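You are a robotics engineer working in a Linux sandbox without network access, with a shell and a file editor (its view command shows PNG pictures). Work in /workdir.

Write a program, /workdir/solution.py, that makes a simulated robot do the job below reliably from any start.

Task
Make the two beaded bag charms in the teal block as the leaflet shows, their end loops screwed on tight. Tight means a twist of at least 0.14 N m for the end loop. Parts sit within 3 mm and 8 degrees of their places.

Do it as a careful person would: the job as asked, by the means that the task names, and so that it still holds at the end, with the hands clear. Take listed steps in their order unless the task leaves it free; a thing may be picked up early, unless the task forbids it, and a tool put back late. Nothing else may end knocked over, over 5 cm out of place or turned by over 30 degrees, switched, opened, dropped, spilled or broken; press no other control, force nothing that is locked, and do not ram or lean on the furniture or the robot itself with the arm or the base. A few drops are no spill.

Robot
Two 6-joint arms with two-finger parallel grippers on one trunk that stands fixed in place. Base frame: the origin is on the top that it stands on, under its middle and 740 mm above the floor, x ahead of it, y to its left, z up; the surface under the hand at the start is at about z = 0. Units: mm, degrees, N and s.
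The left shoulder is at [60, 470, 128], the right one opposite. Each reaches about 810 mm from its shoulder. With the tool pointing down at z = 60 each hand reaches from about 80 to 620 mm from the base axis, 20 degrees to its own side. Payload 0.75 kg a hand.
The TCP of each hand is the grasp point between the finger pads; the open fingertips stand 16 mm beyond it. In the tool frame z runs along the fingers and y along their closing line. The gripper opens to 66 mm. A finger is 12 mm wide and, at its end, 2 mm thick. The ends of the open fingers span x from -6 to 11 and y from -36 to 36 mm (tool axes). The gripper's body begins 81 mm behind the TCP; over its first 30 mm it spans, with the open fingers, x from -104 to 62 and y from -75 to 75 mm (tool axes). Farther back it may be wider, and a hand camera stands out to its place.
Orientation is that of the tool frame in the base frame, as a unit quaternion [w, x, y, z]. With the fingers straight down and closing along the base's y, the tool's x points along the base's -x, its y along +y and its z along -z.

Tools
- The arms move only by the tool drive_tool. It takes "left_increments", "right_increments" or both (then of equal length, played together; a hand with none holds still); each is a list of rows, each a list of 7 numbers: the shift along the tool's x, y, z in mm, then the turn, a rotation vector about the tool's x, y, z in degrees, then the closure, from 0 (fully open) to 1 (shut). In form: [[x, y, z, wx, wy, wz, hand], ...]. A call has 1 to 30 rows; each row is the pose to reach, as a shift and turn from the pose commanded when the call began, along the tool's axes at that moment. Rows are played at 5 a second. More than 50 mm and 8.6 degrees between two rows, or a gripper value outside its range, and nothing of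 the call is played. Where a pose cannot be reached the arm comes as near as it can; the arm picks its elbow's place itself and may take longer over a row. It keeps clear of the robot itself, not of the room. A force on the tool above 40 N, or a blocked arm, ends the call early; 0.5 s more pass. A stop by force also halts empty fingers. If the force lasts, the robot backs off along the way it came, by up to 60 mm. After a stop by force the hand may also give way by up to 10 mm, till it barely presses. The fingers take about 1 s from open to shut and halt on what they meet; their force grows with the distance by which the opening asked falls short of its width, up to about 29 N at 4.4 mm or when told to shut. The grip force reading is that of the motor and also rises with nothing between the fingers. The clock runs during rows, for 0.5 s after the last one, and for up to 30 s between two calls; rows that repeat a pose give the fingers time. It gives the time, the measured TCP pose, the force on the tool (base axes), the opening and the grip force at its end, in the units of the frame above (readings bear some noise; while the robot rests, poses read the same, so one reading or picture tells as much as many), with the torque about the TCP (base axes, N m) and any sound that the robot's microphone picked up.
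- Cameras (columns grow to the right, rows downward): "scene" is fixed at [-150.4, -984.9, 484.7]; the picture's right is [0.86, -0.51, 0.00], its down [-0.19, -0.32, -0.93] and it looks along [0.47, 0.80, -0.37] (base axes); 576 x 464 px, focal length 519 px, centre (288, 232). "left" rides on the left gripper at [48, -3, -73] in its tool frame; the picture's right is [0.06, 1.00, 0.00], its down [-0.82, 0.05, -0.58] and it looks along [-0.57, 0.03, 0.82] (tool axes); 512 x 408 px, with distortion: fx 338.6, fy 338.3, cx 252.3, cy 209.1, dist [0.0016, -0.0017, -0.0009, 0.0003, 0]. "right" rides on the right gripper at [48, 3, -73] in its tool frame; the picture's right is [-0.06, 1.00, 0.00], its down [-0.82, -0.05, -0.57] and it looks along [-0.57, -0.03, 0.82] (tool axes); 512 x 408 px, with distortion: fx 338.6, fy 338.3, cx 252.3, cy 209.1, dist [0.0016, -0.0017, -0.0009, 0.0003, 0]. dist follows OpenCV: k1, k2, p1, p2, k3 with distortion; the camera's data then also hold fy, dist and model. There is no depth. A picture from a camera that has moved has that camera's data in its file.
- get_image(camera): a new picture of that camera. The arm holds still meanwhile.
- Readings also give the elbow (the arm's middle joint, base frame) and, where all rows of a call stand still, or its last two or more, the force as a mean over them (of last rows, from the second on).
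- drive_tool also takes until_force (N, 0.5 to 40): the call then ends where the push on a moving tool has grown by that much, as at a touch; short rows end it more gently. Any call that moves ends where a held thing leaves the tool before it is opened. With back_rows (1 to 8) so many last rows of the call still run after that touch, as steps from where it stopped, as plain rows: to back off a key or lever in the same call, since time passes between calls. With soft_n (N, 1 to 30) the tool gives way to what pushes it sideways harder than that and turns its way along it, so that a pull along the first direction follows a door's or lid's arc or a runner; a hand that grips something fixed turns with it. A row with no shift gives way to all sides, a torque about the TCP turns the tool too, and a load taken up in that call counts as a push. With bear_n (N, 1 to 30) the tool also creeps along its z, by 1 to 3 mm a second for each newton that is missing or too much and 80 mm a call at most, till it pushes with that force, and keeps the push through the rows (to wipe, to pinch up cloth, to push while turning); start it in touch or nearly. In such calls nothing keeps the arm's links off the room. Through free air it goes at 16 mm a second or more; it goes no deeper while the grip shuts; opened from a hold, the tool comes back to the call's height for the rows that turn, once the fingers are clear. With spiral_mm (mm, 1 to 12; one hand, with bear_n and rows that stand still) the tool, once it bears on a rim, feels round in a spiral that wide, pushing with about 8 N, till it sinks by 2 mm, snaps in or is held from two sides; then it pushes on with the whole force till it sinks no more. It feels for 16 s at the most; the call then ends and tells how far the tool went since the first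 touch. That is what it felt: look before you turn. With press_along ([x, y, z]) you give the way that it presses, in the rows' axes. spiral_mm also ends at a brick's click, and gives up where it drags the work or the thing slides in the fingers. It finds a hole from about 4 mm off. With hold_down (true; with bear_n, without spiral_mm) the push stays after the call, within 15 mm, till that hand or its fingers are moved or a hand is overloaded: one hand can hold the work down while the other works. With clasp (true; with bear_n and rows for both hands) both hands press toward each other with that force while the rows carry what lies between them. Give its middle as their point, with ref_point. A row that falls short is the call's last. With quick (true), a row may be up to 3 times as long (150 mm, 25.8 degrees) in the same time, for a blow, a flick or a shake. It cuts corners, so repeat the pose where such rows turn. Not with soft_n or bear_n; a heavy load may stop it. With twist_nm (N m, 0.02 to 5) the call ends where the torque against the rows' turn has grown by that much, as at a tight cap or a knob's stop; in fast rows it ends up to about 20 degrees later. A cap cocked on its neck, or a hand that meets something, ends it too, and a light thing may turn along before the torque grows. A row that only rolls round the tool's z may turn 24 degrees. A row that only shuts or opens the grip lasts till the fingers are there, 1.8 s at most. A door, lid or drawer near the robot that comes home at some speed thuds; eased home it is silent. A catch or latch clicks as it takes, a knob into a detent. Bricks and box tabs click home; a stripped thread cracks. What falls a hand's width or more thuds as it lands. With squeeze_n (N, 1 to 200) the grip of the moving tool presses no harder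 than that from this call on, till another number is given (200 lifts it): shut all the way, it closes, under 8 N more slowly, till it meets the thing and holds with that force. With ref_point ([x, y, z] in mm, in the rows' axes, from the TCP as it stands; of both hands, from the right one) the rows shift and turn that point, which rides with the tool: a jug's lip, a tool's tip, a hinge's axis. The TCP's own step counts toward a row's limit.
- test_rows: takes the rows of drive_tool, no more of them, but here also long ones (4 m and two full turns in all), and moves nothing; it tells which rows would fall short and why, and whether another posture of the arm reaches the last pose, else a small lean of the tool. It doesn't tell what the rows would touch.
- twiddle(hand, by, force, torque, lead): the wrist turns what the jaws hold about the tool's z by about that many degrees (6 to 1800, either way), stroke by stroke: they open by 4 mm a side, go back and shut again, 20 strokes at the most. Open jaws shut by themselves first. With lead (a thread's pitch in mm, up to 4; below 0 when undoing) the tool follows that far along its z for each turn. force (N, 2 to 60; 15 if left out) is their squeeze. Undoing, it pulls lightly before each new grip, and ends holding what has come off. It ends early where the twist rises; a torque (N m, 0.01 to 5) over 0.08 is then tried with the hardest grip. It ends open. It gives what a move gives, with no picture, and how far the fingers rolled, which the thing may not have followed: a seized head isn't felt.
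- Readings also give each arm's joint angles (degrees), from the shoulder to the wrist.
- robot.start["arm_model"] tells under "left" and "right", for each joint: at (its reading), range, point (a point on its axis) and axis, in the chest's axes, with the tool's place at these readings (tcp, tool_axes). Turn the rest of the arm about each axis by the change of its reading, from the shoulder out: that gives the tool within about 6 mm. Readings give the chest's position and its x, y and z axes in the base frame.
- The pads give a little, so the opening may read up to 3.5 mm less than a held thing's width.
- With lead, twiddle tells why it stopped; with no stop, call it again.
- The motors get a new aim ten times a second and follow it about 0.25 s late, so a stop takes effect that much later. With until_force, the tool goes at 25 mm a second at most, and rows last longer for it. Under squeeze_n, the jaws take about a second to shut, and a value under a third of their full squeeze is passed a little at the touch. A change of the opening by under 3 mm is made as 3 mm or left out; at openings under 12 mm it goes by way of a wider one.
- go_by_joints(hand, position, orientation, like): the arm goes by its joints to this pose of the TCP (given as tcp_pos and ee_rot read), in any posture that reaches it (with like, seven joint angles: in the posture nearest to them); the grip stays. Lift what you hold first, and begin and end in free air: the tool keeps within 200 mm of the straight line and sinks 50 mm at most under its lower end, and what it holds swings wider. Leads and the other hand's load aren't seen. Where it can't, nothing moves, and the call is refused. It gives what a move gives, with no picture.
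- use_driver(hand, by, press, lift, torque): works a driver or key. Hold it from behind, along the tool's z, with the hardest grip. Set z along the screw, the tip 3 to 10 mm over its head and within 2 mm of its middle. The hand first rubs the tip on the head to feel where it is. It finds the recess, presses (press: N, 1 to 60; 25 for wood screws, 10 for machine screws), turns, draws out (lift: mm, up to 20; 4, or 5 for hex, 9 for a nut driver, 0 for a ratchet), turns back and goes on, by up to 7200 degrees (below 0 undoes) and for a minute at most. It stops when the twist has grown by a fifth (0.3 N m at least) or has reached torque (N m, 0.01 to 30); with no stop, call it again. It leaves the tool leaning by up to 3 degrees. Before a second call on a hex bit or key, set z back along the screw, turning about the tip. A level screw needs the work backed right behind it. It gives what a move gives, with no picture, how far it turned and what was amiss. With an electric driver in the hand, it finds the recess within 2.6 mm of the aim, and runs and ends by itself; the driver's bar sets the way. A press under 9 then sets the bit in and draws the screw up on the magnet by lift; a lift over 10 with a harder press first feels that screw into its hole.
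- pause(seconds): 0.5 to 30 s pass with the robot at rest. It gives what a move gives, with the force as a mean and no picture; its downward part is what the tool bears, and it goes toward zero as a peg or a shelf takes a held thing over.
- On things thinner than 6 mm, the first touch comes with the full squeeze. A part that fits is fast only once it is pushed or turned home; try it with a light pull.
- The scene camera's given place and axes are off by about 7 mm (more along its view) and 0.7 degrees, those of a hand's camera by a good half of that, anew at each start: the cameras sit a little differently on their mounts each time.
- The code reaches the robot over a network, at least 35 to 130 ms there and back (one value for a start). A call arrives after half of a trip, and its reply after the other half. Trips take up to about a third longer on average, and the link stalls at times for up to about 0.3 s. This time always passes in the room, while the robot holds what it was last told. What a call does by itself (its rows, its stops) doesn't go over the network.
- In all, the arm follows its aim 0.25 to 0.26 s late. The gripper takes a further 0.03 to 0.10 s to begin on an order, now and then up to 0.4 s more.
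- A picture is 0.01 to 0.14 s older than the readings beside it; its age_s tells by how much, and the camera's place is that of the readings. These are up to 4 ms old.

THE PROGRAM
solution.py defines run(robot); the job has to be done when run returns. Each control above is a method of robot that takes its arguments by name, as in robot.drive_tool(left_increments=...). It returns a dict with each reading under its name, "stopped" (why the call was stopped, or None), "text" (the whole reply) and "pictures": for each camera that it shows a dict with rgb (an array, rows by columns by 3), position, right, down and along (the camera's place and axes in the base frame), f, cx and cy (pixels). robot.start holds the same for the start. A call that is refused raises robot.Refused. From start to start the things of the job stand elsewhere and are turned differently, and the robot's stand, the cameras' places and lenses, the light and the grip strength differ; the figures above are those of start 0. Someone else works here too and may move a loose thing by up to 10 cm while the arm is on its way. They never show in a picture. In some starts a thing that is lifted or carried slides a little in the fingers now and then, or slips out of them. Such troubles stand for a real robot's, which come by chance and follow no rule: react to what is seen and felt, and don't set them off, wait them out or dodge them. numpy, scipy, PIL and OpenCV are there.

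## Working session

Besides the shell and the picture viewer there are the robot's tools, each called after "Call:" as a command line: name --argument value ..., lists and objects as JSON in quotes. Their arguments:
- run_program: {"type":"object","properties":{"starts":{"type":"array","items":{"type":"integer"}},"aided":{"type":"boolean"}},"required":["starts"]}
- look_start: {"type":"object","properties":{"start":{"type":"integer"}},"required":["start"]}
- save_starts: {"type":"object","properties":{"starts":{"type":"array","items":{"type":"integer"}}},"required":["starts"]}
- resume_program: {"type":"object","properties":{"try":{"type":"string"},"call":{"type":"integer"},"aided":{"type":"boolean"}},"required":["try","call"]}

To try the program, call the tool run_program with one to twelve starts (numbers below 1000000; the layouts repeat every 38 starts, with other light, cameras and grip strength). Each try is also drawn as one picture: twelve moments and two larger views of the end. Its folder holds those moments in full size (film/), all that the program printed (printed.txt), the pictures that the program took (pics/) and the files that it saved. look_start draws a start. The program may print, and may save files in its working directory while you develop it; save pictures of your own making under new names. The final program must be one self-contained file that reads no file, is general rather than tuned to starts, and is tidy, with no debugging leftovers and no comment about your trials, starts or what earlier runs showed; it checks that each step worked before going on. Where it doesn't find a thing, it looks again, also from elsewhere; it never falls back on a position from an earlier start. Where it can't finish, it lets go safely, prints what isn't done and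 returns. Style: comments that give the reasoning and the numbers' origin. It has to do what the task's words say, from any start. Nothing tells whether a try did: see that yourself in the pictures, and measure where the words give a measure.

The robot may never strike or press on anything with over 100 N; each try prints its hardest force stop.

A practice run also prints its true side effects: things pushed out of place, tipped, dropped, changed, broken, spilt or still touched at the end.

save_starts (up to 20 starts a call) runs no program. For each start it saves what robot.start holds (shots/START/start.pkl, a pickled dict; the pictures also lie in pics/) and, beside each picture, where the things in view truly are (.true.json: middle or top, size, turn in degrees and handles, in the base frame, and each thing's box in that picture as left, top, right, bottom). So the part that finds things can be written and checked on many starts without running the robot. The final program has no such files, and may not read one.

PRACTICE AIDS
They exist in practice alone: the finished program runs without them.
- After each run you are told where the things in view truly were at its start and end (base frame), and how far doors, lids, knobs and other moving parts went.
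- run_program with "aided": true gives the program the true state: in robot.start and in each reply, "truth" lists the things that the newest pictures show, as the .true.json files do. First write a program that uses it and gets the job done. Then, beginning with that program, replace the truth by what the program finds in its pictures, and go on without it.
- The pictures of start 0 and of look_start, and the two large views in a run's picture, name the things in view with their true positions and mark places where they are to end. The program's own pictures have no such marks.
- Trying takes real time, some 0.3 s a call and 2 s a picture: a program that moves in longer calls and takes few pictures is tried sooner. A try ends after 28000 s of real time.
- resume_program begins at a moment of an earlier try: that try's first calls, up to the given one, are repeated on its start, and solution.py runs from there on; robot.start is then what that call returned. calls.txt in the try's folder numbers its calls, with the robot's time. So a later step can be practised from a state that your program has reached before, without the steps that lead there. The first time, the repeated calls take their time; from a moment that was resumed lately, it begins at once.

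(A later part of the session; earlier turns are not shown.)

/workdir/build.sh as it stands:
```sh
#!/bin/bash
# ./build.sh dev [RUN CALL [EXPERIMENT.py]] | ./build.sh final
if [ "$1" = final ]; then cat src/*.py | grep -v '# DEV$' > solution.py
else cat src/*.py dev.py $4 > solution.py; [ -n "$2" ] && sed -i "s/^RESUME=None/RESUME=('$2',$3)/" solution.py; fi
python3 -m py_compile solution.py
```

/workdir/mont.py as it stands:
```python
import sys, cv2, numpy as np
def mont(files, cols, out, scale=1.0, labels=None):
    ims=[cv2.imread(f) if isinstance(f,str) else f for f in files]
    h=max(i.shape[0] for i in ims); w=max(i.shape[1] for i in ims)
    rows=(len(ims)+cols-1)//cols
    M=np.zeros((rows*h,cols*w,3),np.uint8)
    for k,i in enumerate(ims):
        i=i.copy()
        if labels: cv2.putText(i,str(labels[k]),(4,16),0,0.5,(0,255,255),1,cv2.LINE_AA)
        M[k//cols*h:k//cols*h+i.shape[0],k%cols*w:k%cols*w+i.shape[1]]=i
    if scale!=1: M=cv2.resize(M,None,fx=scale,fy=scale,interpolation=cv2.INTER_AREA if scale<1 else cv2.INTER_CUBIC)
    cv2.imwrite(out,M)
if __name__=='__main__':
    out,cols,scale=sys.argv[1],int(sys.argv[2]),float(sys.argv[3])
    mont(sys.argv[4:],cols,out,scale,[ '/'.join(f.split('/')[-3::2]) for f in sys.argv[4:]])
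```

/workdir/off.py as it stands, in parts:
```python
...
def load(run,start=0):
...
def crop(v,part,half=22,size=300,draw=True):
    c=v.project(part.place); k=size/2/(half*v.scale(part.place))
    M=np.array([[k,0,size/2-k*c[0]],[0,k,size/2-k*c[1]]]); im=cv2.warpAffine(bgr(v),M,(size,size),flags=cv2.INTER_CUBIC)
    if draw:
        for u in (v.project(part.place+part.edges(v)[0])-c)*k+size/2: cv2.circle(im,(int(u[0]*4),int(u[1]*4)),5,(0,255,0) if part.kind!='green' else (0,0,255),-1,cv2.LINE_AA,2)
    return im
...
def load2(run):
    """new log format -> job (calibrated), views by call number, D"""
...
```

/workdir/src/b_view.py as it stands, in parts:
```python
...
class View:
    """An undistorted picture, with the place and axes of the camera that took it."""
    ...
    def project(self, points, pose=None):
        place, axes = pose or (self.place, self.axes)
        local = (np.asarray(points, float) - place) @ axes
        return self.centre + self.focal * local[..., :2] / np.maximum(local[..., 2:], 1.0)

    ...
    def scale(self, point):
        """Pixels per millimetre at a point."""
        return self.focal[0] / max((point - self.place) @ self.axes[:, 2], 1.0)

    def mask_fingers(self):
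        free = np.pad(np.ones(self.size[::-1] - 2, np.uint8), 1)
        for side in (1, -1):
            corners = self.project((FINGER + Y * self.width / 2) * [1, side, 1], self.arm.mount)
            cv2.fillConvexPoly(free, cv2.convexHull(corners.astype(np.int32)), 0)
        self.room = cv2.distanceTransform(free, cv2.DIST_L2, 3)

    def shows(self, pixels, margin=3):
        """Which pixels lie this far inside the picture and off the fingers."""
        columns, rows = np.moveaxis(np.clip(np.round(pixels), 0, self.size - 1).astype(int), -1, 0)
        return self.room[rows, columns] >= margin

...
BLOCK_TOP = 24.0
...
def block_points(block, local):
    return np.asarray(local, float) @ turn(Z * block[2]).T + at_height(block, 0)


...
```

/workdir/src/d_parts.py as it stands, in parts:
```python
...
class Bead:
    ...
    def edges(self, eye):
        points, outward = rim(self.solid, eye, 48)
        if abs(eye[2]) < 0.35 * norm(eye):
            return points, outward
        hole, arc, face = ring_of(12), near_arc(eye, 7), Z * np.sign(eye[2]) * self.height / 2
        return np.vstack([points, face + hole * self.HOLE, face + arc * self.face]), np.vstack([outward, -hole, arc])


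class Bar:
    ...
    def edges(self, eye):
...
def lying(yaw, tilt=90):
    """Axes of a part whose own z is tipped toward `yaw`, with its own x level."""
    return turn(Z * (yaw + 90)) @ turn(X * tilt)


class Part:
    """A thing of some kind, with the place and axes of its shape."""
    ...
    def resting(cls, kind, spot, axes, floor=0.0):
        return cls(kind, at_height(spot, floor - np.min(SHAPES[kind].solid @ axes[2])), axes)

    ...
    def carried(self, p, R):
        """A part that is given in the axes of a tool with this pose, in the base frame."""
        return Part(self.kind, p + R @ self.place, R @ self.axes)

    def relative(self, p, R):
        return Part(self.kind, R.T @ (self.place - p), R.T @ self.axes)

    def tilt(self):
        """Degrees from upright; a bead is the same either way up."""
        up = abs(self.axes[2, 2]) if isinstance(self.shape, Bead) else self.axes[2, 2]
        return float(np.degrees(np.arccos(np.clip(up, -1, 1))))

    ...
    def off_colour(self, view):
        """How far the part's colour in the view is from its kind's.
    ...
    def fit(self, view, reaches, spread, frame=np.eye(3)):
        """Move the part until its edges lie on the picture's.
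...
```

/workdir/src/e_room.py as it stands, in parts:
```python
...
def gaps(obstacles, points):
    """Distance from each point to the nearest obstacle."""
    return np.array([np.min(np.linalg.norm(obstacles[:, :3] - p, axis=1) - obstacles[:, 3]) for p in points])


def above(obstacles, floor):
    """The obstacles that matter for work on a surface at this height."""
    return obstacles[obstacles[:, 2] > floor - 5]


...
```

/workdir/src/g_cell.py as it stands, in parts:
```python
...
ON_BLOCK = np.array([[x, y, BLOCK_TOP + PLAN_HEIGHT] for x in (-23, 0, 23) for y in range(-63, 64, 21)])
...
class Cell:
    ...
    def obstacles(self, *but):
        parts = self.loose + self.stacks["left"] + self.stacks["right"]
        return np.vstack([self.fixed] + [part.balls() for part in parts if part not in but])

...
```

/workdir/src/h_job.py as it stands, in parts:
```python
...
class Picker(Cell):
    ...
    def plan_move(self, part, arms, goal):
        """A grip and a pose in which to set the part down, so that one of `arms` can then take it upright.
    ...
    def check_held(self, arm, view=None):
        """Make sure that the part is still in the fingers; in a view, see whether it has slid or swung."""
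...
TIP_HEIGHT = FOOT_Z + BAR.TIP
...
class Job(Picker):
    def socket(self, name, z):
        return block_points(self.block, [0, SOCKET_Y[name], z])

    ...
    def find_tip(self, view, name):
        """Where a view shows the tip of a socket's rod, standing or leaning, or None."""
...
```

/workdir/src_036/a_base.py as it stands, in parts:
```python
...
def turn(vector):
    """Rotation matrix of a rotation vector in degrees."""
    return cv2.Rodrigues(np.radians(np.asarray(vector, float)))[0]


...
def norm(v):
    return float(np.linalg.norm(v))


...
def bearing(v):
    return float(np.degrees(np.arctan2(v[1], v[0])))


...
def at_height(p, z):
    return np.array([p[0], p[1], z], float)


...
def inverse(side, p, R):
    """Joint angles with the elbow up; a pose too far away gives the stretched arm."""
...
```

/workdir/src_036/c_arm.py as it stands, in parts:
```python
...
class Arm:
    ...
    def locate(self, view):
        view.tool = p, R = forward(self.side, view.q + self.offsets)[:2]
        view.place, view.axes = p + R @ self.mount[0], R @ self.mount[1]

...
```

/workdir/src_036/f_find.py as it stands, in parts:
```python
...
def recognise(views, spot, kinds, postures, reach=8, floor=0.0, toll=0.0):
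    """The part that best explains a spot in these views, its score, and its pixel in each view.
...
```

View /workdir/tmp/k.png

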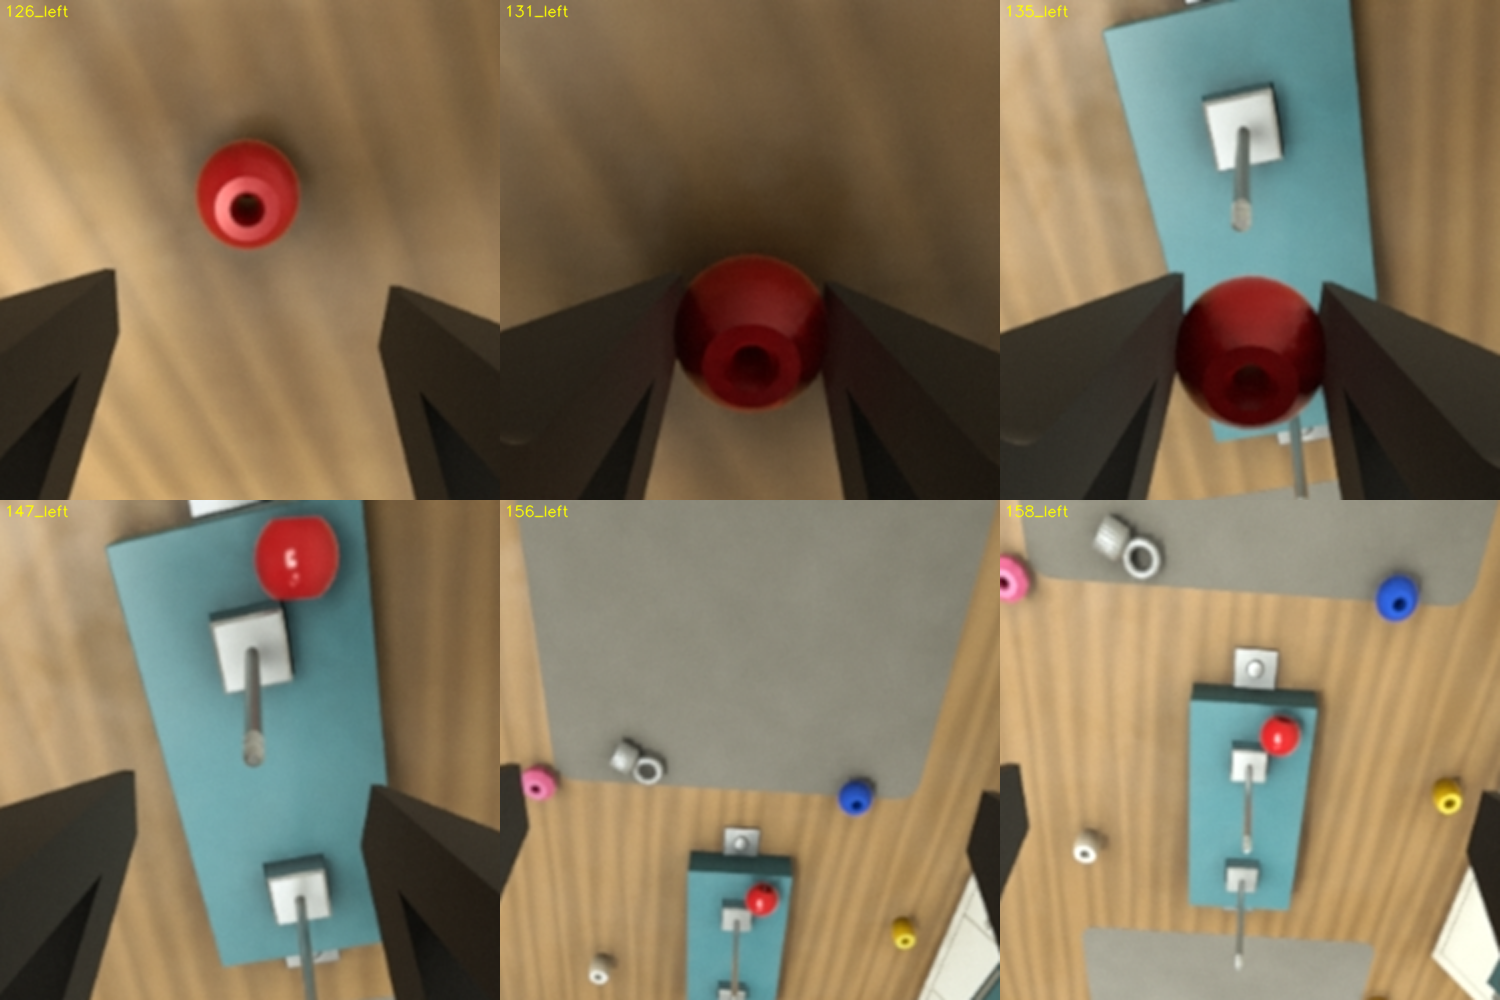

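```bash
cd /workdir; python3 - <<'E'
import json,glob,numpy as np
mx=0;mn={}
for s in range(38):
    T={}
    for f in glob.glob(f'shots/{s}/pics/*true.json'):
        for t in json.load(open(f))['things']: T[t['name'],tuple(np.round(np.array(t['centre'])/10))]=t
    B=[t for (n,_),t in T.items() if 'block' in n]
    if s==0: print({n for n,_ in T})
    if not B: continue
    b=np.array(B[0]['centre'][:2])
    for (n,_),t in T.items():
        d=np.linalg.norm(np.array(t['centre'][:2])-b)
        if n.endswith('bead') or n in('charm bar','end loop'): mx=max(mx,d)
        else: mn[n]=min(mn.get(n,1e9),round(d))
print(mx,mn)
E
./build.sh dev
```

```text
{'round bead', 'leaflet', 'end loop', 'charm bar', 'long bead', 'round stone', 'flat bead', 'bead pattern card', 'faceted bead'}
0 {}
```

Call:
run_program --starts '[229]' --aided true

```text
start 229: the program ran to its end; ended at 1076 s after 672 calls; force stops 0; side effects: none; picture: runs/039_start229/film.png
truly, at the start (base frame, mm): charm bar middle [387.0, 150.0, 49.0], turned -129.0 degrees; flat bead middle [292.0, -299.0, 5.0], turned 165.0 degrees; long bead middle [206.0, -79.0, 10.0], turned -110.0 degrees; flat bead middle [197.0, -366.0, 5.0], turned -56.0 degrees; faceted bead middle [181.0, 86.0, 8.0], turned -96.0 degrees; charm bar middle [341.0, -176.0, 49.0], turned -50.0 degrees; faceted bead middle [474.0, -291.0, 8.0], turned -103.0 degrees; flat bead middle [434.0, 320.0, 5.0], turned -95.0 degrees; round bead middle [379.0, 90.0, 9.0], turned 132.0 degrees; flat bead middle [433.0, -236.0, 5.0], turned -40.0 degrees; long bead middle [435.0, -23.0, 10.0], turned -101.0 degrees; end loop middle [244.0, 104.0, 8.0], turned 60.0 degrees; end loop middle [379.0, -293.0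, 8.0], turned 149.0 degrees; leaflet middle [568.0, 35.0, 133.0], turned -92.0 degrees; round stone middle [320.0, 555.0, 8.0], turned -90.0 degrees; bead pattern card middle [578.0, -460.0, 133.0], turned -109.0 degrees
truly, at the end (base frame, mm): charm bar middle [310.0, 2.0, 63.0], turned -93.0 degrees; round bead middle [310.0, 3.0, 43.0], turned 45.0 degrees; flat bead middle [310.0, -81.0, 80.0], turned 178.0 degrees; long bead middle [310.0, 3.0, 71.0], turned -136.0 degrees; flat bead middle [309.0, -82.0, 53.0], turned 59.0 degrees; faceted bead middle [310.0, 3.0, 97.0], turned -160.0 degrees; charm bar middle [310.0, -82.0, 63.0], turned -3.0 degrees; faceted bead middle [311.0, -82.0, 41.0], turned -73.0 degrees; flat bead middle [310.0, 3.0, 85.0], turned -153.0 degrees; round bead middle [310.0, -82.0, 67.0], turned 169.0 degrees; flat bead middle [310.0, 3.0, 56.0], turned -45.0 degrees; long bead middle [310.0, -81.0, 95.0], turned -106.0 degrees; end loop middle [311.0, 2.0, 121.0], turned -25.0 degrees; end loop middle [309.0, -81.0, 121.0], turned 135.0 degrees; oval stone middle [255.0, 560.0, 8.0], turned -65.0 degrees; round stone middle [320.0, 555.0, 8.0], turned -90.0 degrees
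done 672
troubles: ['54 108 TROUBLE stopped in row 2 (left hand): the held thing left the tool; the commanded pose is now the measured one', '383 572 TROUBLE the end loop is not on its rod']
```

```bash
cd /workdir; grep -B14 -A12 "not on its rod" runs/039_start229/notes.txt | cut -c1-150; grep -B4 -A6 "left the tool" runs/039_start229/notes.txt | cut -c1-150; cat runs/038_start229/pics/156_left.json | head -c 600
cat >> off.py <<'E'
def from_pic(job,f):
    """a view from a saved picture of a final-build run, with the job's calibration"""
    pic=json.load(open(f[:-3]+'json')); pic['rgb']=cv2.imread(f)[...,::-1].copy(); a=job.arms['right' in f.split('/')[-1]]
    v=View(pic); R=v.axes@a.given_mount[1].T; p=v.place-R@a.given_mount[0]
    v.q=inverse(a.side,p,R); v.arm=a; v.width=66; a.locate(v); v.mask_fingers(); return v
E
```

```text
344 497 again loop [256.3 104.    6. ] [17.5 -0.8 -2. ] 0 -24 0.0 0.11
352 510 found loop [225.  183.2   6. ] 0 17 4
352 510 fetch loop left [225.  183.2   6. ] 298 0 5.1 None
354 529 again loop [223.1 183.8   6. ] [-2.   0.6 -0. ] 0 22 0.51 0.07
357 533 down loop [ 0.6 -0.4  0.4]
358 534 gripped 13.9 32.7
359 534 taken loop [ 1.8 -0.  11.3] [-2.4 -0.   0.2] [ 0.2  0.2 15. ] 0
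363 540 held loop [ 1.8 -0.  11.3] [-0.2 -0.2  0. ] [-0.3  0.6  5.5] 0.54 far
363 540 rod [0.3 0.5 0. ] 9.3 0.95
369 546 over [-0.5 -0.1  3.8] [-1.  -0.1  4.2]
371 549 touch (0, 0) [ 1.2 -2.2 -1.2] [2.7, -5.8, 16.6]
374 550 caught? [-0.4  0.2  2.5] 16.578934 18.537468
378 560 started -135 135 [-4.3 -1.9 -0.8] [-3.5, 6.2, 5.3] 0.030656759083031518
382 570 stroke [ 0.3 -0.3  0.3]
383 572 TROUBLE the end loop is not on its rod
388 584 placed loop [4.3 2.6 0. ] 1 [30.] 0.45
391 591 placed loop [-7.8  1.7  0. ] -1 [34.] 0.43
399 603 found loop [131.9   3.5   8. ] 90 33 2
399 603 fetch loop left [131.9   3.5   8. ] 0 0 6.1 [187.4  -2.6  21. ]
401 622 again loop [132.3   5.    8.1] [0.4 1.5 0.1] 90 67 0.86 0.06
404 625 down loop [-0.6 -0.1  0.3]
405 626 gripped 13.9 32.8
406 626 taken loop [ 3.4 -0.1 12.9] [ 0.1 -0.1  0. ] [-0.1 -0.7  0. ] 0
409 633 held loop [ 3.4 -0.1 12.9] [ 0.4 -0.1  0. ] [ 0.2  1.2 -1.4] 0.61 
411 635 set down [-0.3  0.1  0.1]
413 637 fetch loop right [189.4  -0.    8. ] -133 -40 10.7 [191.9  -7.4  17.2]
418 652 again loop [188.2   0.3   8. ] [-1.3  0.3  0. ] 90 67 0.83 0.07
47 101 again bar [392.4 145.5  10. ] [ 1.7 -1.  -0. ] 0 79 0.78 0.13
50 104 down bar [0.6 0.8 0.2]
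51 106 gripped 19.0 33.3
52 106 taken bar [ 3.7  0.  17.6] [ 0.   0.  -0.2] [-0.2 -0.2 -0. ] 0
54 108 TROUBLE stopped in row 2 (left hand): the held thing left the tool; the commanded pose is now the measured one
60 117 found bar [390.2 148.6  10. ] 0 70 2
60 117 fetch bar left [390.2 148.6  10. ] 230 0 5.6 None
62 122 again bar [389.4 148.9  10. ] [-0.9  0.3 -0. ] 0 81 0.84 0.21
65 126 down bar [0.4 0.6 0.6]
66 127 gripped 19.0 33.1
67 127 taken bar [ 3.3 -0.  18.1] [ 0.4 -0.  -0.1] [ 0.   0.2 -0.2] 0
{"position": [309.5, 322.6, 374.2], "right": [0.9986, -0.0437, -0.0312], "down": [-0.012, -0.7481, 0.6635], "along": [-0.0523, -0.6621, -0.7476], "f": 338.6, "cx": 252.3, "cy": 209.1, "fy": 338.3, "dist": [0.0016, -0.0017, -0.0009, 0.0003, 0], "model": "radial", "age_s": 0.051}
```

```bash
cd /workdir; grep -B9 "^344 " runs/039_start229/notes.txt | cut -c1-150; cat > z11.py <<'E'
from off import *
import off
job,V,D=load2('039_start229'); S=[s for c,s in sorted(D['states'].items())][2]
job.fixed=S['fixed']; job.loose=[Part(*p) for p in S['loose'] if p[0]!='red']; job.stacks={n:[Part(*p) for p in s] for n,s in S['stacks'].items()}
W=[from_pic(job,f'runs/038_start229/pics/{n}_left.png') for n in ('156','158','160','162')]
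ims=[]
for spot in block_points(job.block,ON_BLOCK):
    best=[v for v in W if v.scale(spot)>0.5 and v.shows(v.project(spot),16*v.scale(spot))]
    sc,part,_=recognise(best,spot,{'red'},any_way,12,BLOCK_TOP)
    if sc>-20: print(spot,len(best),gaps(above(job.obstacles(),24),[spot]),round(sc),part.place,part.tilt(),gaps(above(job.obstacles(),24),[part.place]),[round(part.off_colour(v),2) for v in best]); ims+=[crop(v,part,40,250) for v in best]
ims=ims[:12]
for t,c,kind,p,A in D['kept']:
    if kind=='loop' and 330<c<365: ims.append(crop(V[c],Part(kind,p,A),30,250))
mont(ims,6,'tmp/k.png')
E
python3 z11.py
```

```text
331 476 taken yellow [4.1 0.1 8.2] [0.  0.1 0.3] [ 0.5 -0.4 -1.8] 0
334 480 held yellow [4.1 0.1 8.2] [-0.3 -0.2  0. ] [ 0.4 -0.7 -0.5] 0.64 
334 480 rod [ 0.2 -0.7  0. ] 7.8 0.81
336 482 over [-0.  -0.   2.8] [-0.  -0.   2.8]
337 484 entry (0, 0) [-0.9  0.8 -7. ] [1.3, 0.6, 2.4]
338 485 bottom [0.1 0.7 0.2]
341 488 placed yellow [-0.7  0.4  0. ] 38 [10.] 0.11
341 488 == PUT loop left
341 488 fetch loop left [238.8 104.8   8. ] -24 0 5.9 [187.4  -2.6  21. ]
344 497 again loop [256.3 104.    6. ] [17.5 -0.8 -2. ] 0 -24 0.0 0.11
[313.47  19.71  32.  ] 4 [8.47] 26 [325.63  19.79  33.  ] 0.0 [12.] [np.float64(0.26), np.float64(0.13), np.float64(0.23), np.float64(0.16)]
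[336.38  -1.4   32.  ] 4 [10.35] 10 [333.16  14.89  34.72] 59.99999999999999 [13.71] [np.float64(0.19), np.float64(0.29), np.float64(0.17), np.float64(0.16)]
[336.47  19.6   32.  ] 4 [18.16] 49 [329.65  19.93  35.12] 29.999999999999993 [14.96] [np.float64(0.16), np.float64(0.12), np.float64(0.13), np.float64(0.11)]
```

View /workdir/tmp/k.png

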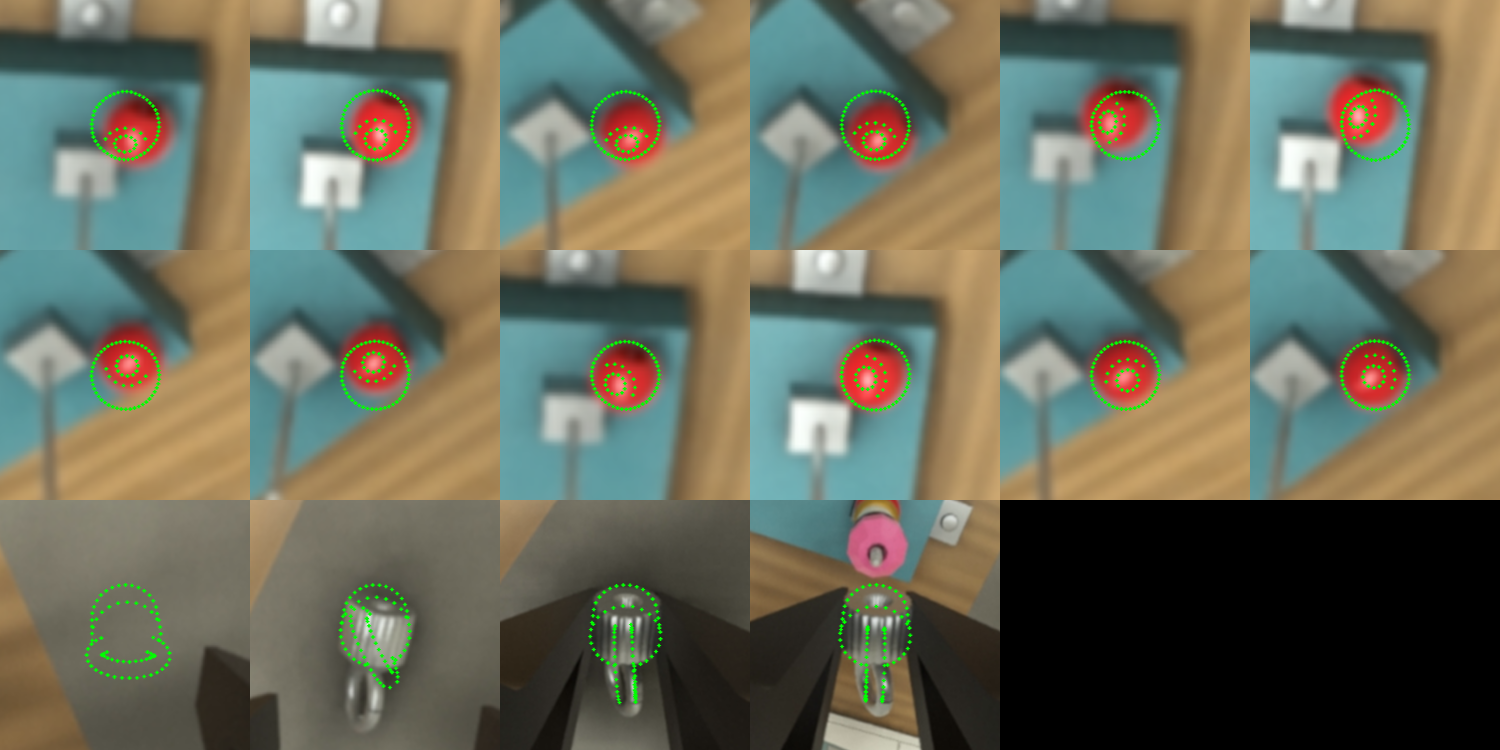

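```bash
cd /workdir; grep -h "caught?" runs/0[23][0-9]_start*/notes.txt | cut -c1-90; cat > z12.py <<'E'
from off import *
import off
job,V,D=load2('039_start229'); S=[s for c,s in sorted(D['states'].items())][2]
job.fixed=S['fixed']; job.loose=[Part(*p) for p in S['loose'] if p[0]!='red']; job.stacks={n:[Part(*p) for p in s] for n,s in S['stacks'].items()}
ims=[]
def kp(tag,v,part):
    im=crop(v,Part('red',part.place+Z*80*(part.kind=='rod'),np.eye(3)),25,400,draw=False); c=v.project(part.place+Z*80*(part.kind=='rod')); k=200/(25*v.scale(part.place+Z*80*(part.kind=='rod')))
    for u in (v.project(part.place+part.edges(v)[0])-c)*k+200: cv2.circle(im,(int(u[0]*4),int(u[1]*4)),5,(0,255,0),-1,cv2.LINE_AA,2)
    ims.append(im)
off.keep=kp
v1,v2=[from_pic(job,f'runs/038_start229/pics/{n}_left.png') for n in ('131','135')]
for v in (v1,v2): v.width=20.5; v.mask_fingers()
arm=v1.arm
seen=Part('red',[3.6,0,11],v1.tool[1].T).carried(*v1.tool); seen.place[2]=9; print(seen.fit(v1,(12,8,5,3,2),(3,.3,.15,.3,.5,5),turn(Z*bearing(-v1.tool[1][:,0])))); kp('',v1,seen)
arm.held=seen.relative(*v1.tool); print(arm.held.place); arm.holding=lambda:True
job.check_held(arm,v2); print(job.find_tip(v2,'left'),job.socket('left',TIP_HEIGHT))
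mont(ims,4,'tmp/k.png')
for tilt,yaws in ((30,range(0,360,40)),(90,range(0,180,20))):
  for yaw in yaws:
    part=Part.resting('red',[329.6,19.9,0],lying(yaw,tilt),24); job.loose.append(part)
    try: g,rest=job.plan_move(part,job.arms[:1],at_height(job.block,24)); print(tilt,yaw,g.lean,g.margins,round(g.cost),end='; '); job.loose.remove(part)
    except Trouble as e: print(tilt,yaw,'NO',end='; ')
E
python3 z12.py
```

```text
634 1018 caught? [-0.3  0.   4.4] 3.8277295 16.025572
762 1236 caught? [ 0.4 -0.8  4.7] 15.710542 17.749636
571 785 caught? [ 0.2 -0.1  3.1] 3.638134 18.780567
717 1012 caught? [ 0.4 -0.   3.3] 22.138754 17.552694
401 568 caught? [ 0.2 -0.7  8. ] 53.02084 26.721613
374 550 caught? [-0.4  0.2  2.5] 16.578934 18.537468
0.8679245283018868
[ 2.69  0.01 11.17]
held red [ 2.69  0.01 11.17] [-3.4   0.07  0.06] [ 0.02 -0.28 -0.8 ] 0.23 far
rod [ 1.6  -0.87 -0.  ] 2.0 0.86
rod [13.61 -4.57 -0.03] 5.2 0.65
[312.44  13.03 113.  ] [313.38  -1.29 113.  ]
30 0 NO; 30 40 -40 (17, 4) 12; 30 80 50 (17, 4) 17; 30 120 25 (5, -3) 65; 30 160 NO; 30 200 25 (17, 4) 26; 30 240 0 (17, 4) 14; 30 280 50 (7, 1) 32; 30 320 NO; 90 0 NO; 90 20 25 (17, 4) 27; 90 40 -40 (17, 4) 12; 90 60 -40 (17, 4) 12; 90 80 50 (17, 4) 17; 90 100 50 (7, 1) 33; 90 120 25 (5, -3) 78; 90 140 NO; 90 160 NO; 
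```

View /workdir/tmp/k.png

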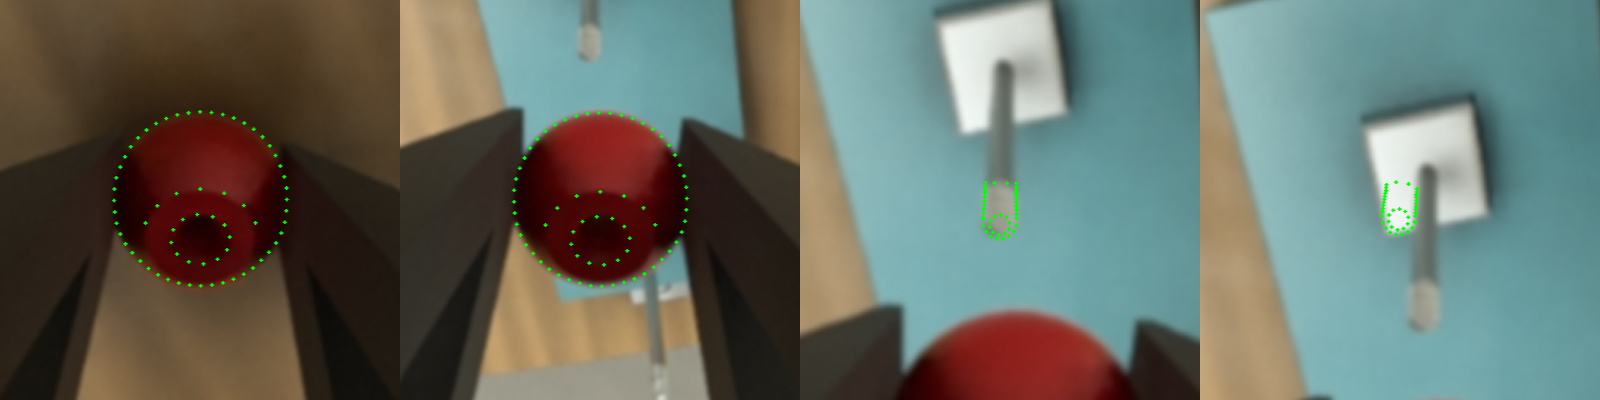

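```bash
cd /workdir && ls && wc -l src/* && cat build.sh && diff -rq src src_036
```

```text
__pycache__
a1.py
a10.py
a11.py
a12.py
a13.py
a2.py
a3.py
a4.py
a5.py
a6.py
a7.py
a8.py
a9.py
ana.py
b1.py
b10.py
b2.py
b3.py
b4.py
b5.py
b6.py
b7.py
b8.py
b9.py
build.sh
common.py
dev.py
e1.py
e10.py
e11.py
e2.py
e3.py
e4.py
e5.py
e6.py
e7.py
e8.py
e9.py
endv.py
final_037.py
k.py
k2.py
lib0.py
mont.py
off.py
pics
runs
shots
solution.py
src
src_025
src_032
src_036
st.py
start0
t1.py
t2.py
t3.py
t4.py
t5.py
t6.py
t7.py
tmp
x1.py
x2.py
x3.py
x4.py
y1.py
y2.py
y3.py
y4.py
y5.py
y6.py
y7.py
y8.py
y9.py
z1.py
z10.py
z11.py
z12.py
z2.py
z3.py
z4.py
z5.py
z6.py
z7.py
z8.py
z9.py
  127 src/a_base.py
  205 src/b_view.py
  283 src/c_arm.py
  254 src/d_parts.py
   64 src/e_room.py
  163 src/f_find.py
  228 src/g_cell.py
  638 src/h_job.py
   19 src/i_run.py
 1981 total
#!/bin/bash
# ./build.sh dev [RUN CALL [EXPERIMENT.py]] | ./build.sh final
if [ "$1" = final ]; then cat src/*.py | grep -v '# DEV$' > solution.py
else cat src/*.py dev.py $4 > solution.py; [ -n "$2" ] && sed -i "s/^RESUME=None/RESUME=('$2',$3)/" solution.py; fi
python3 -m py_compile solution.py
```

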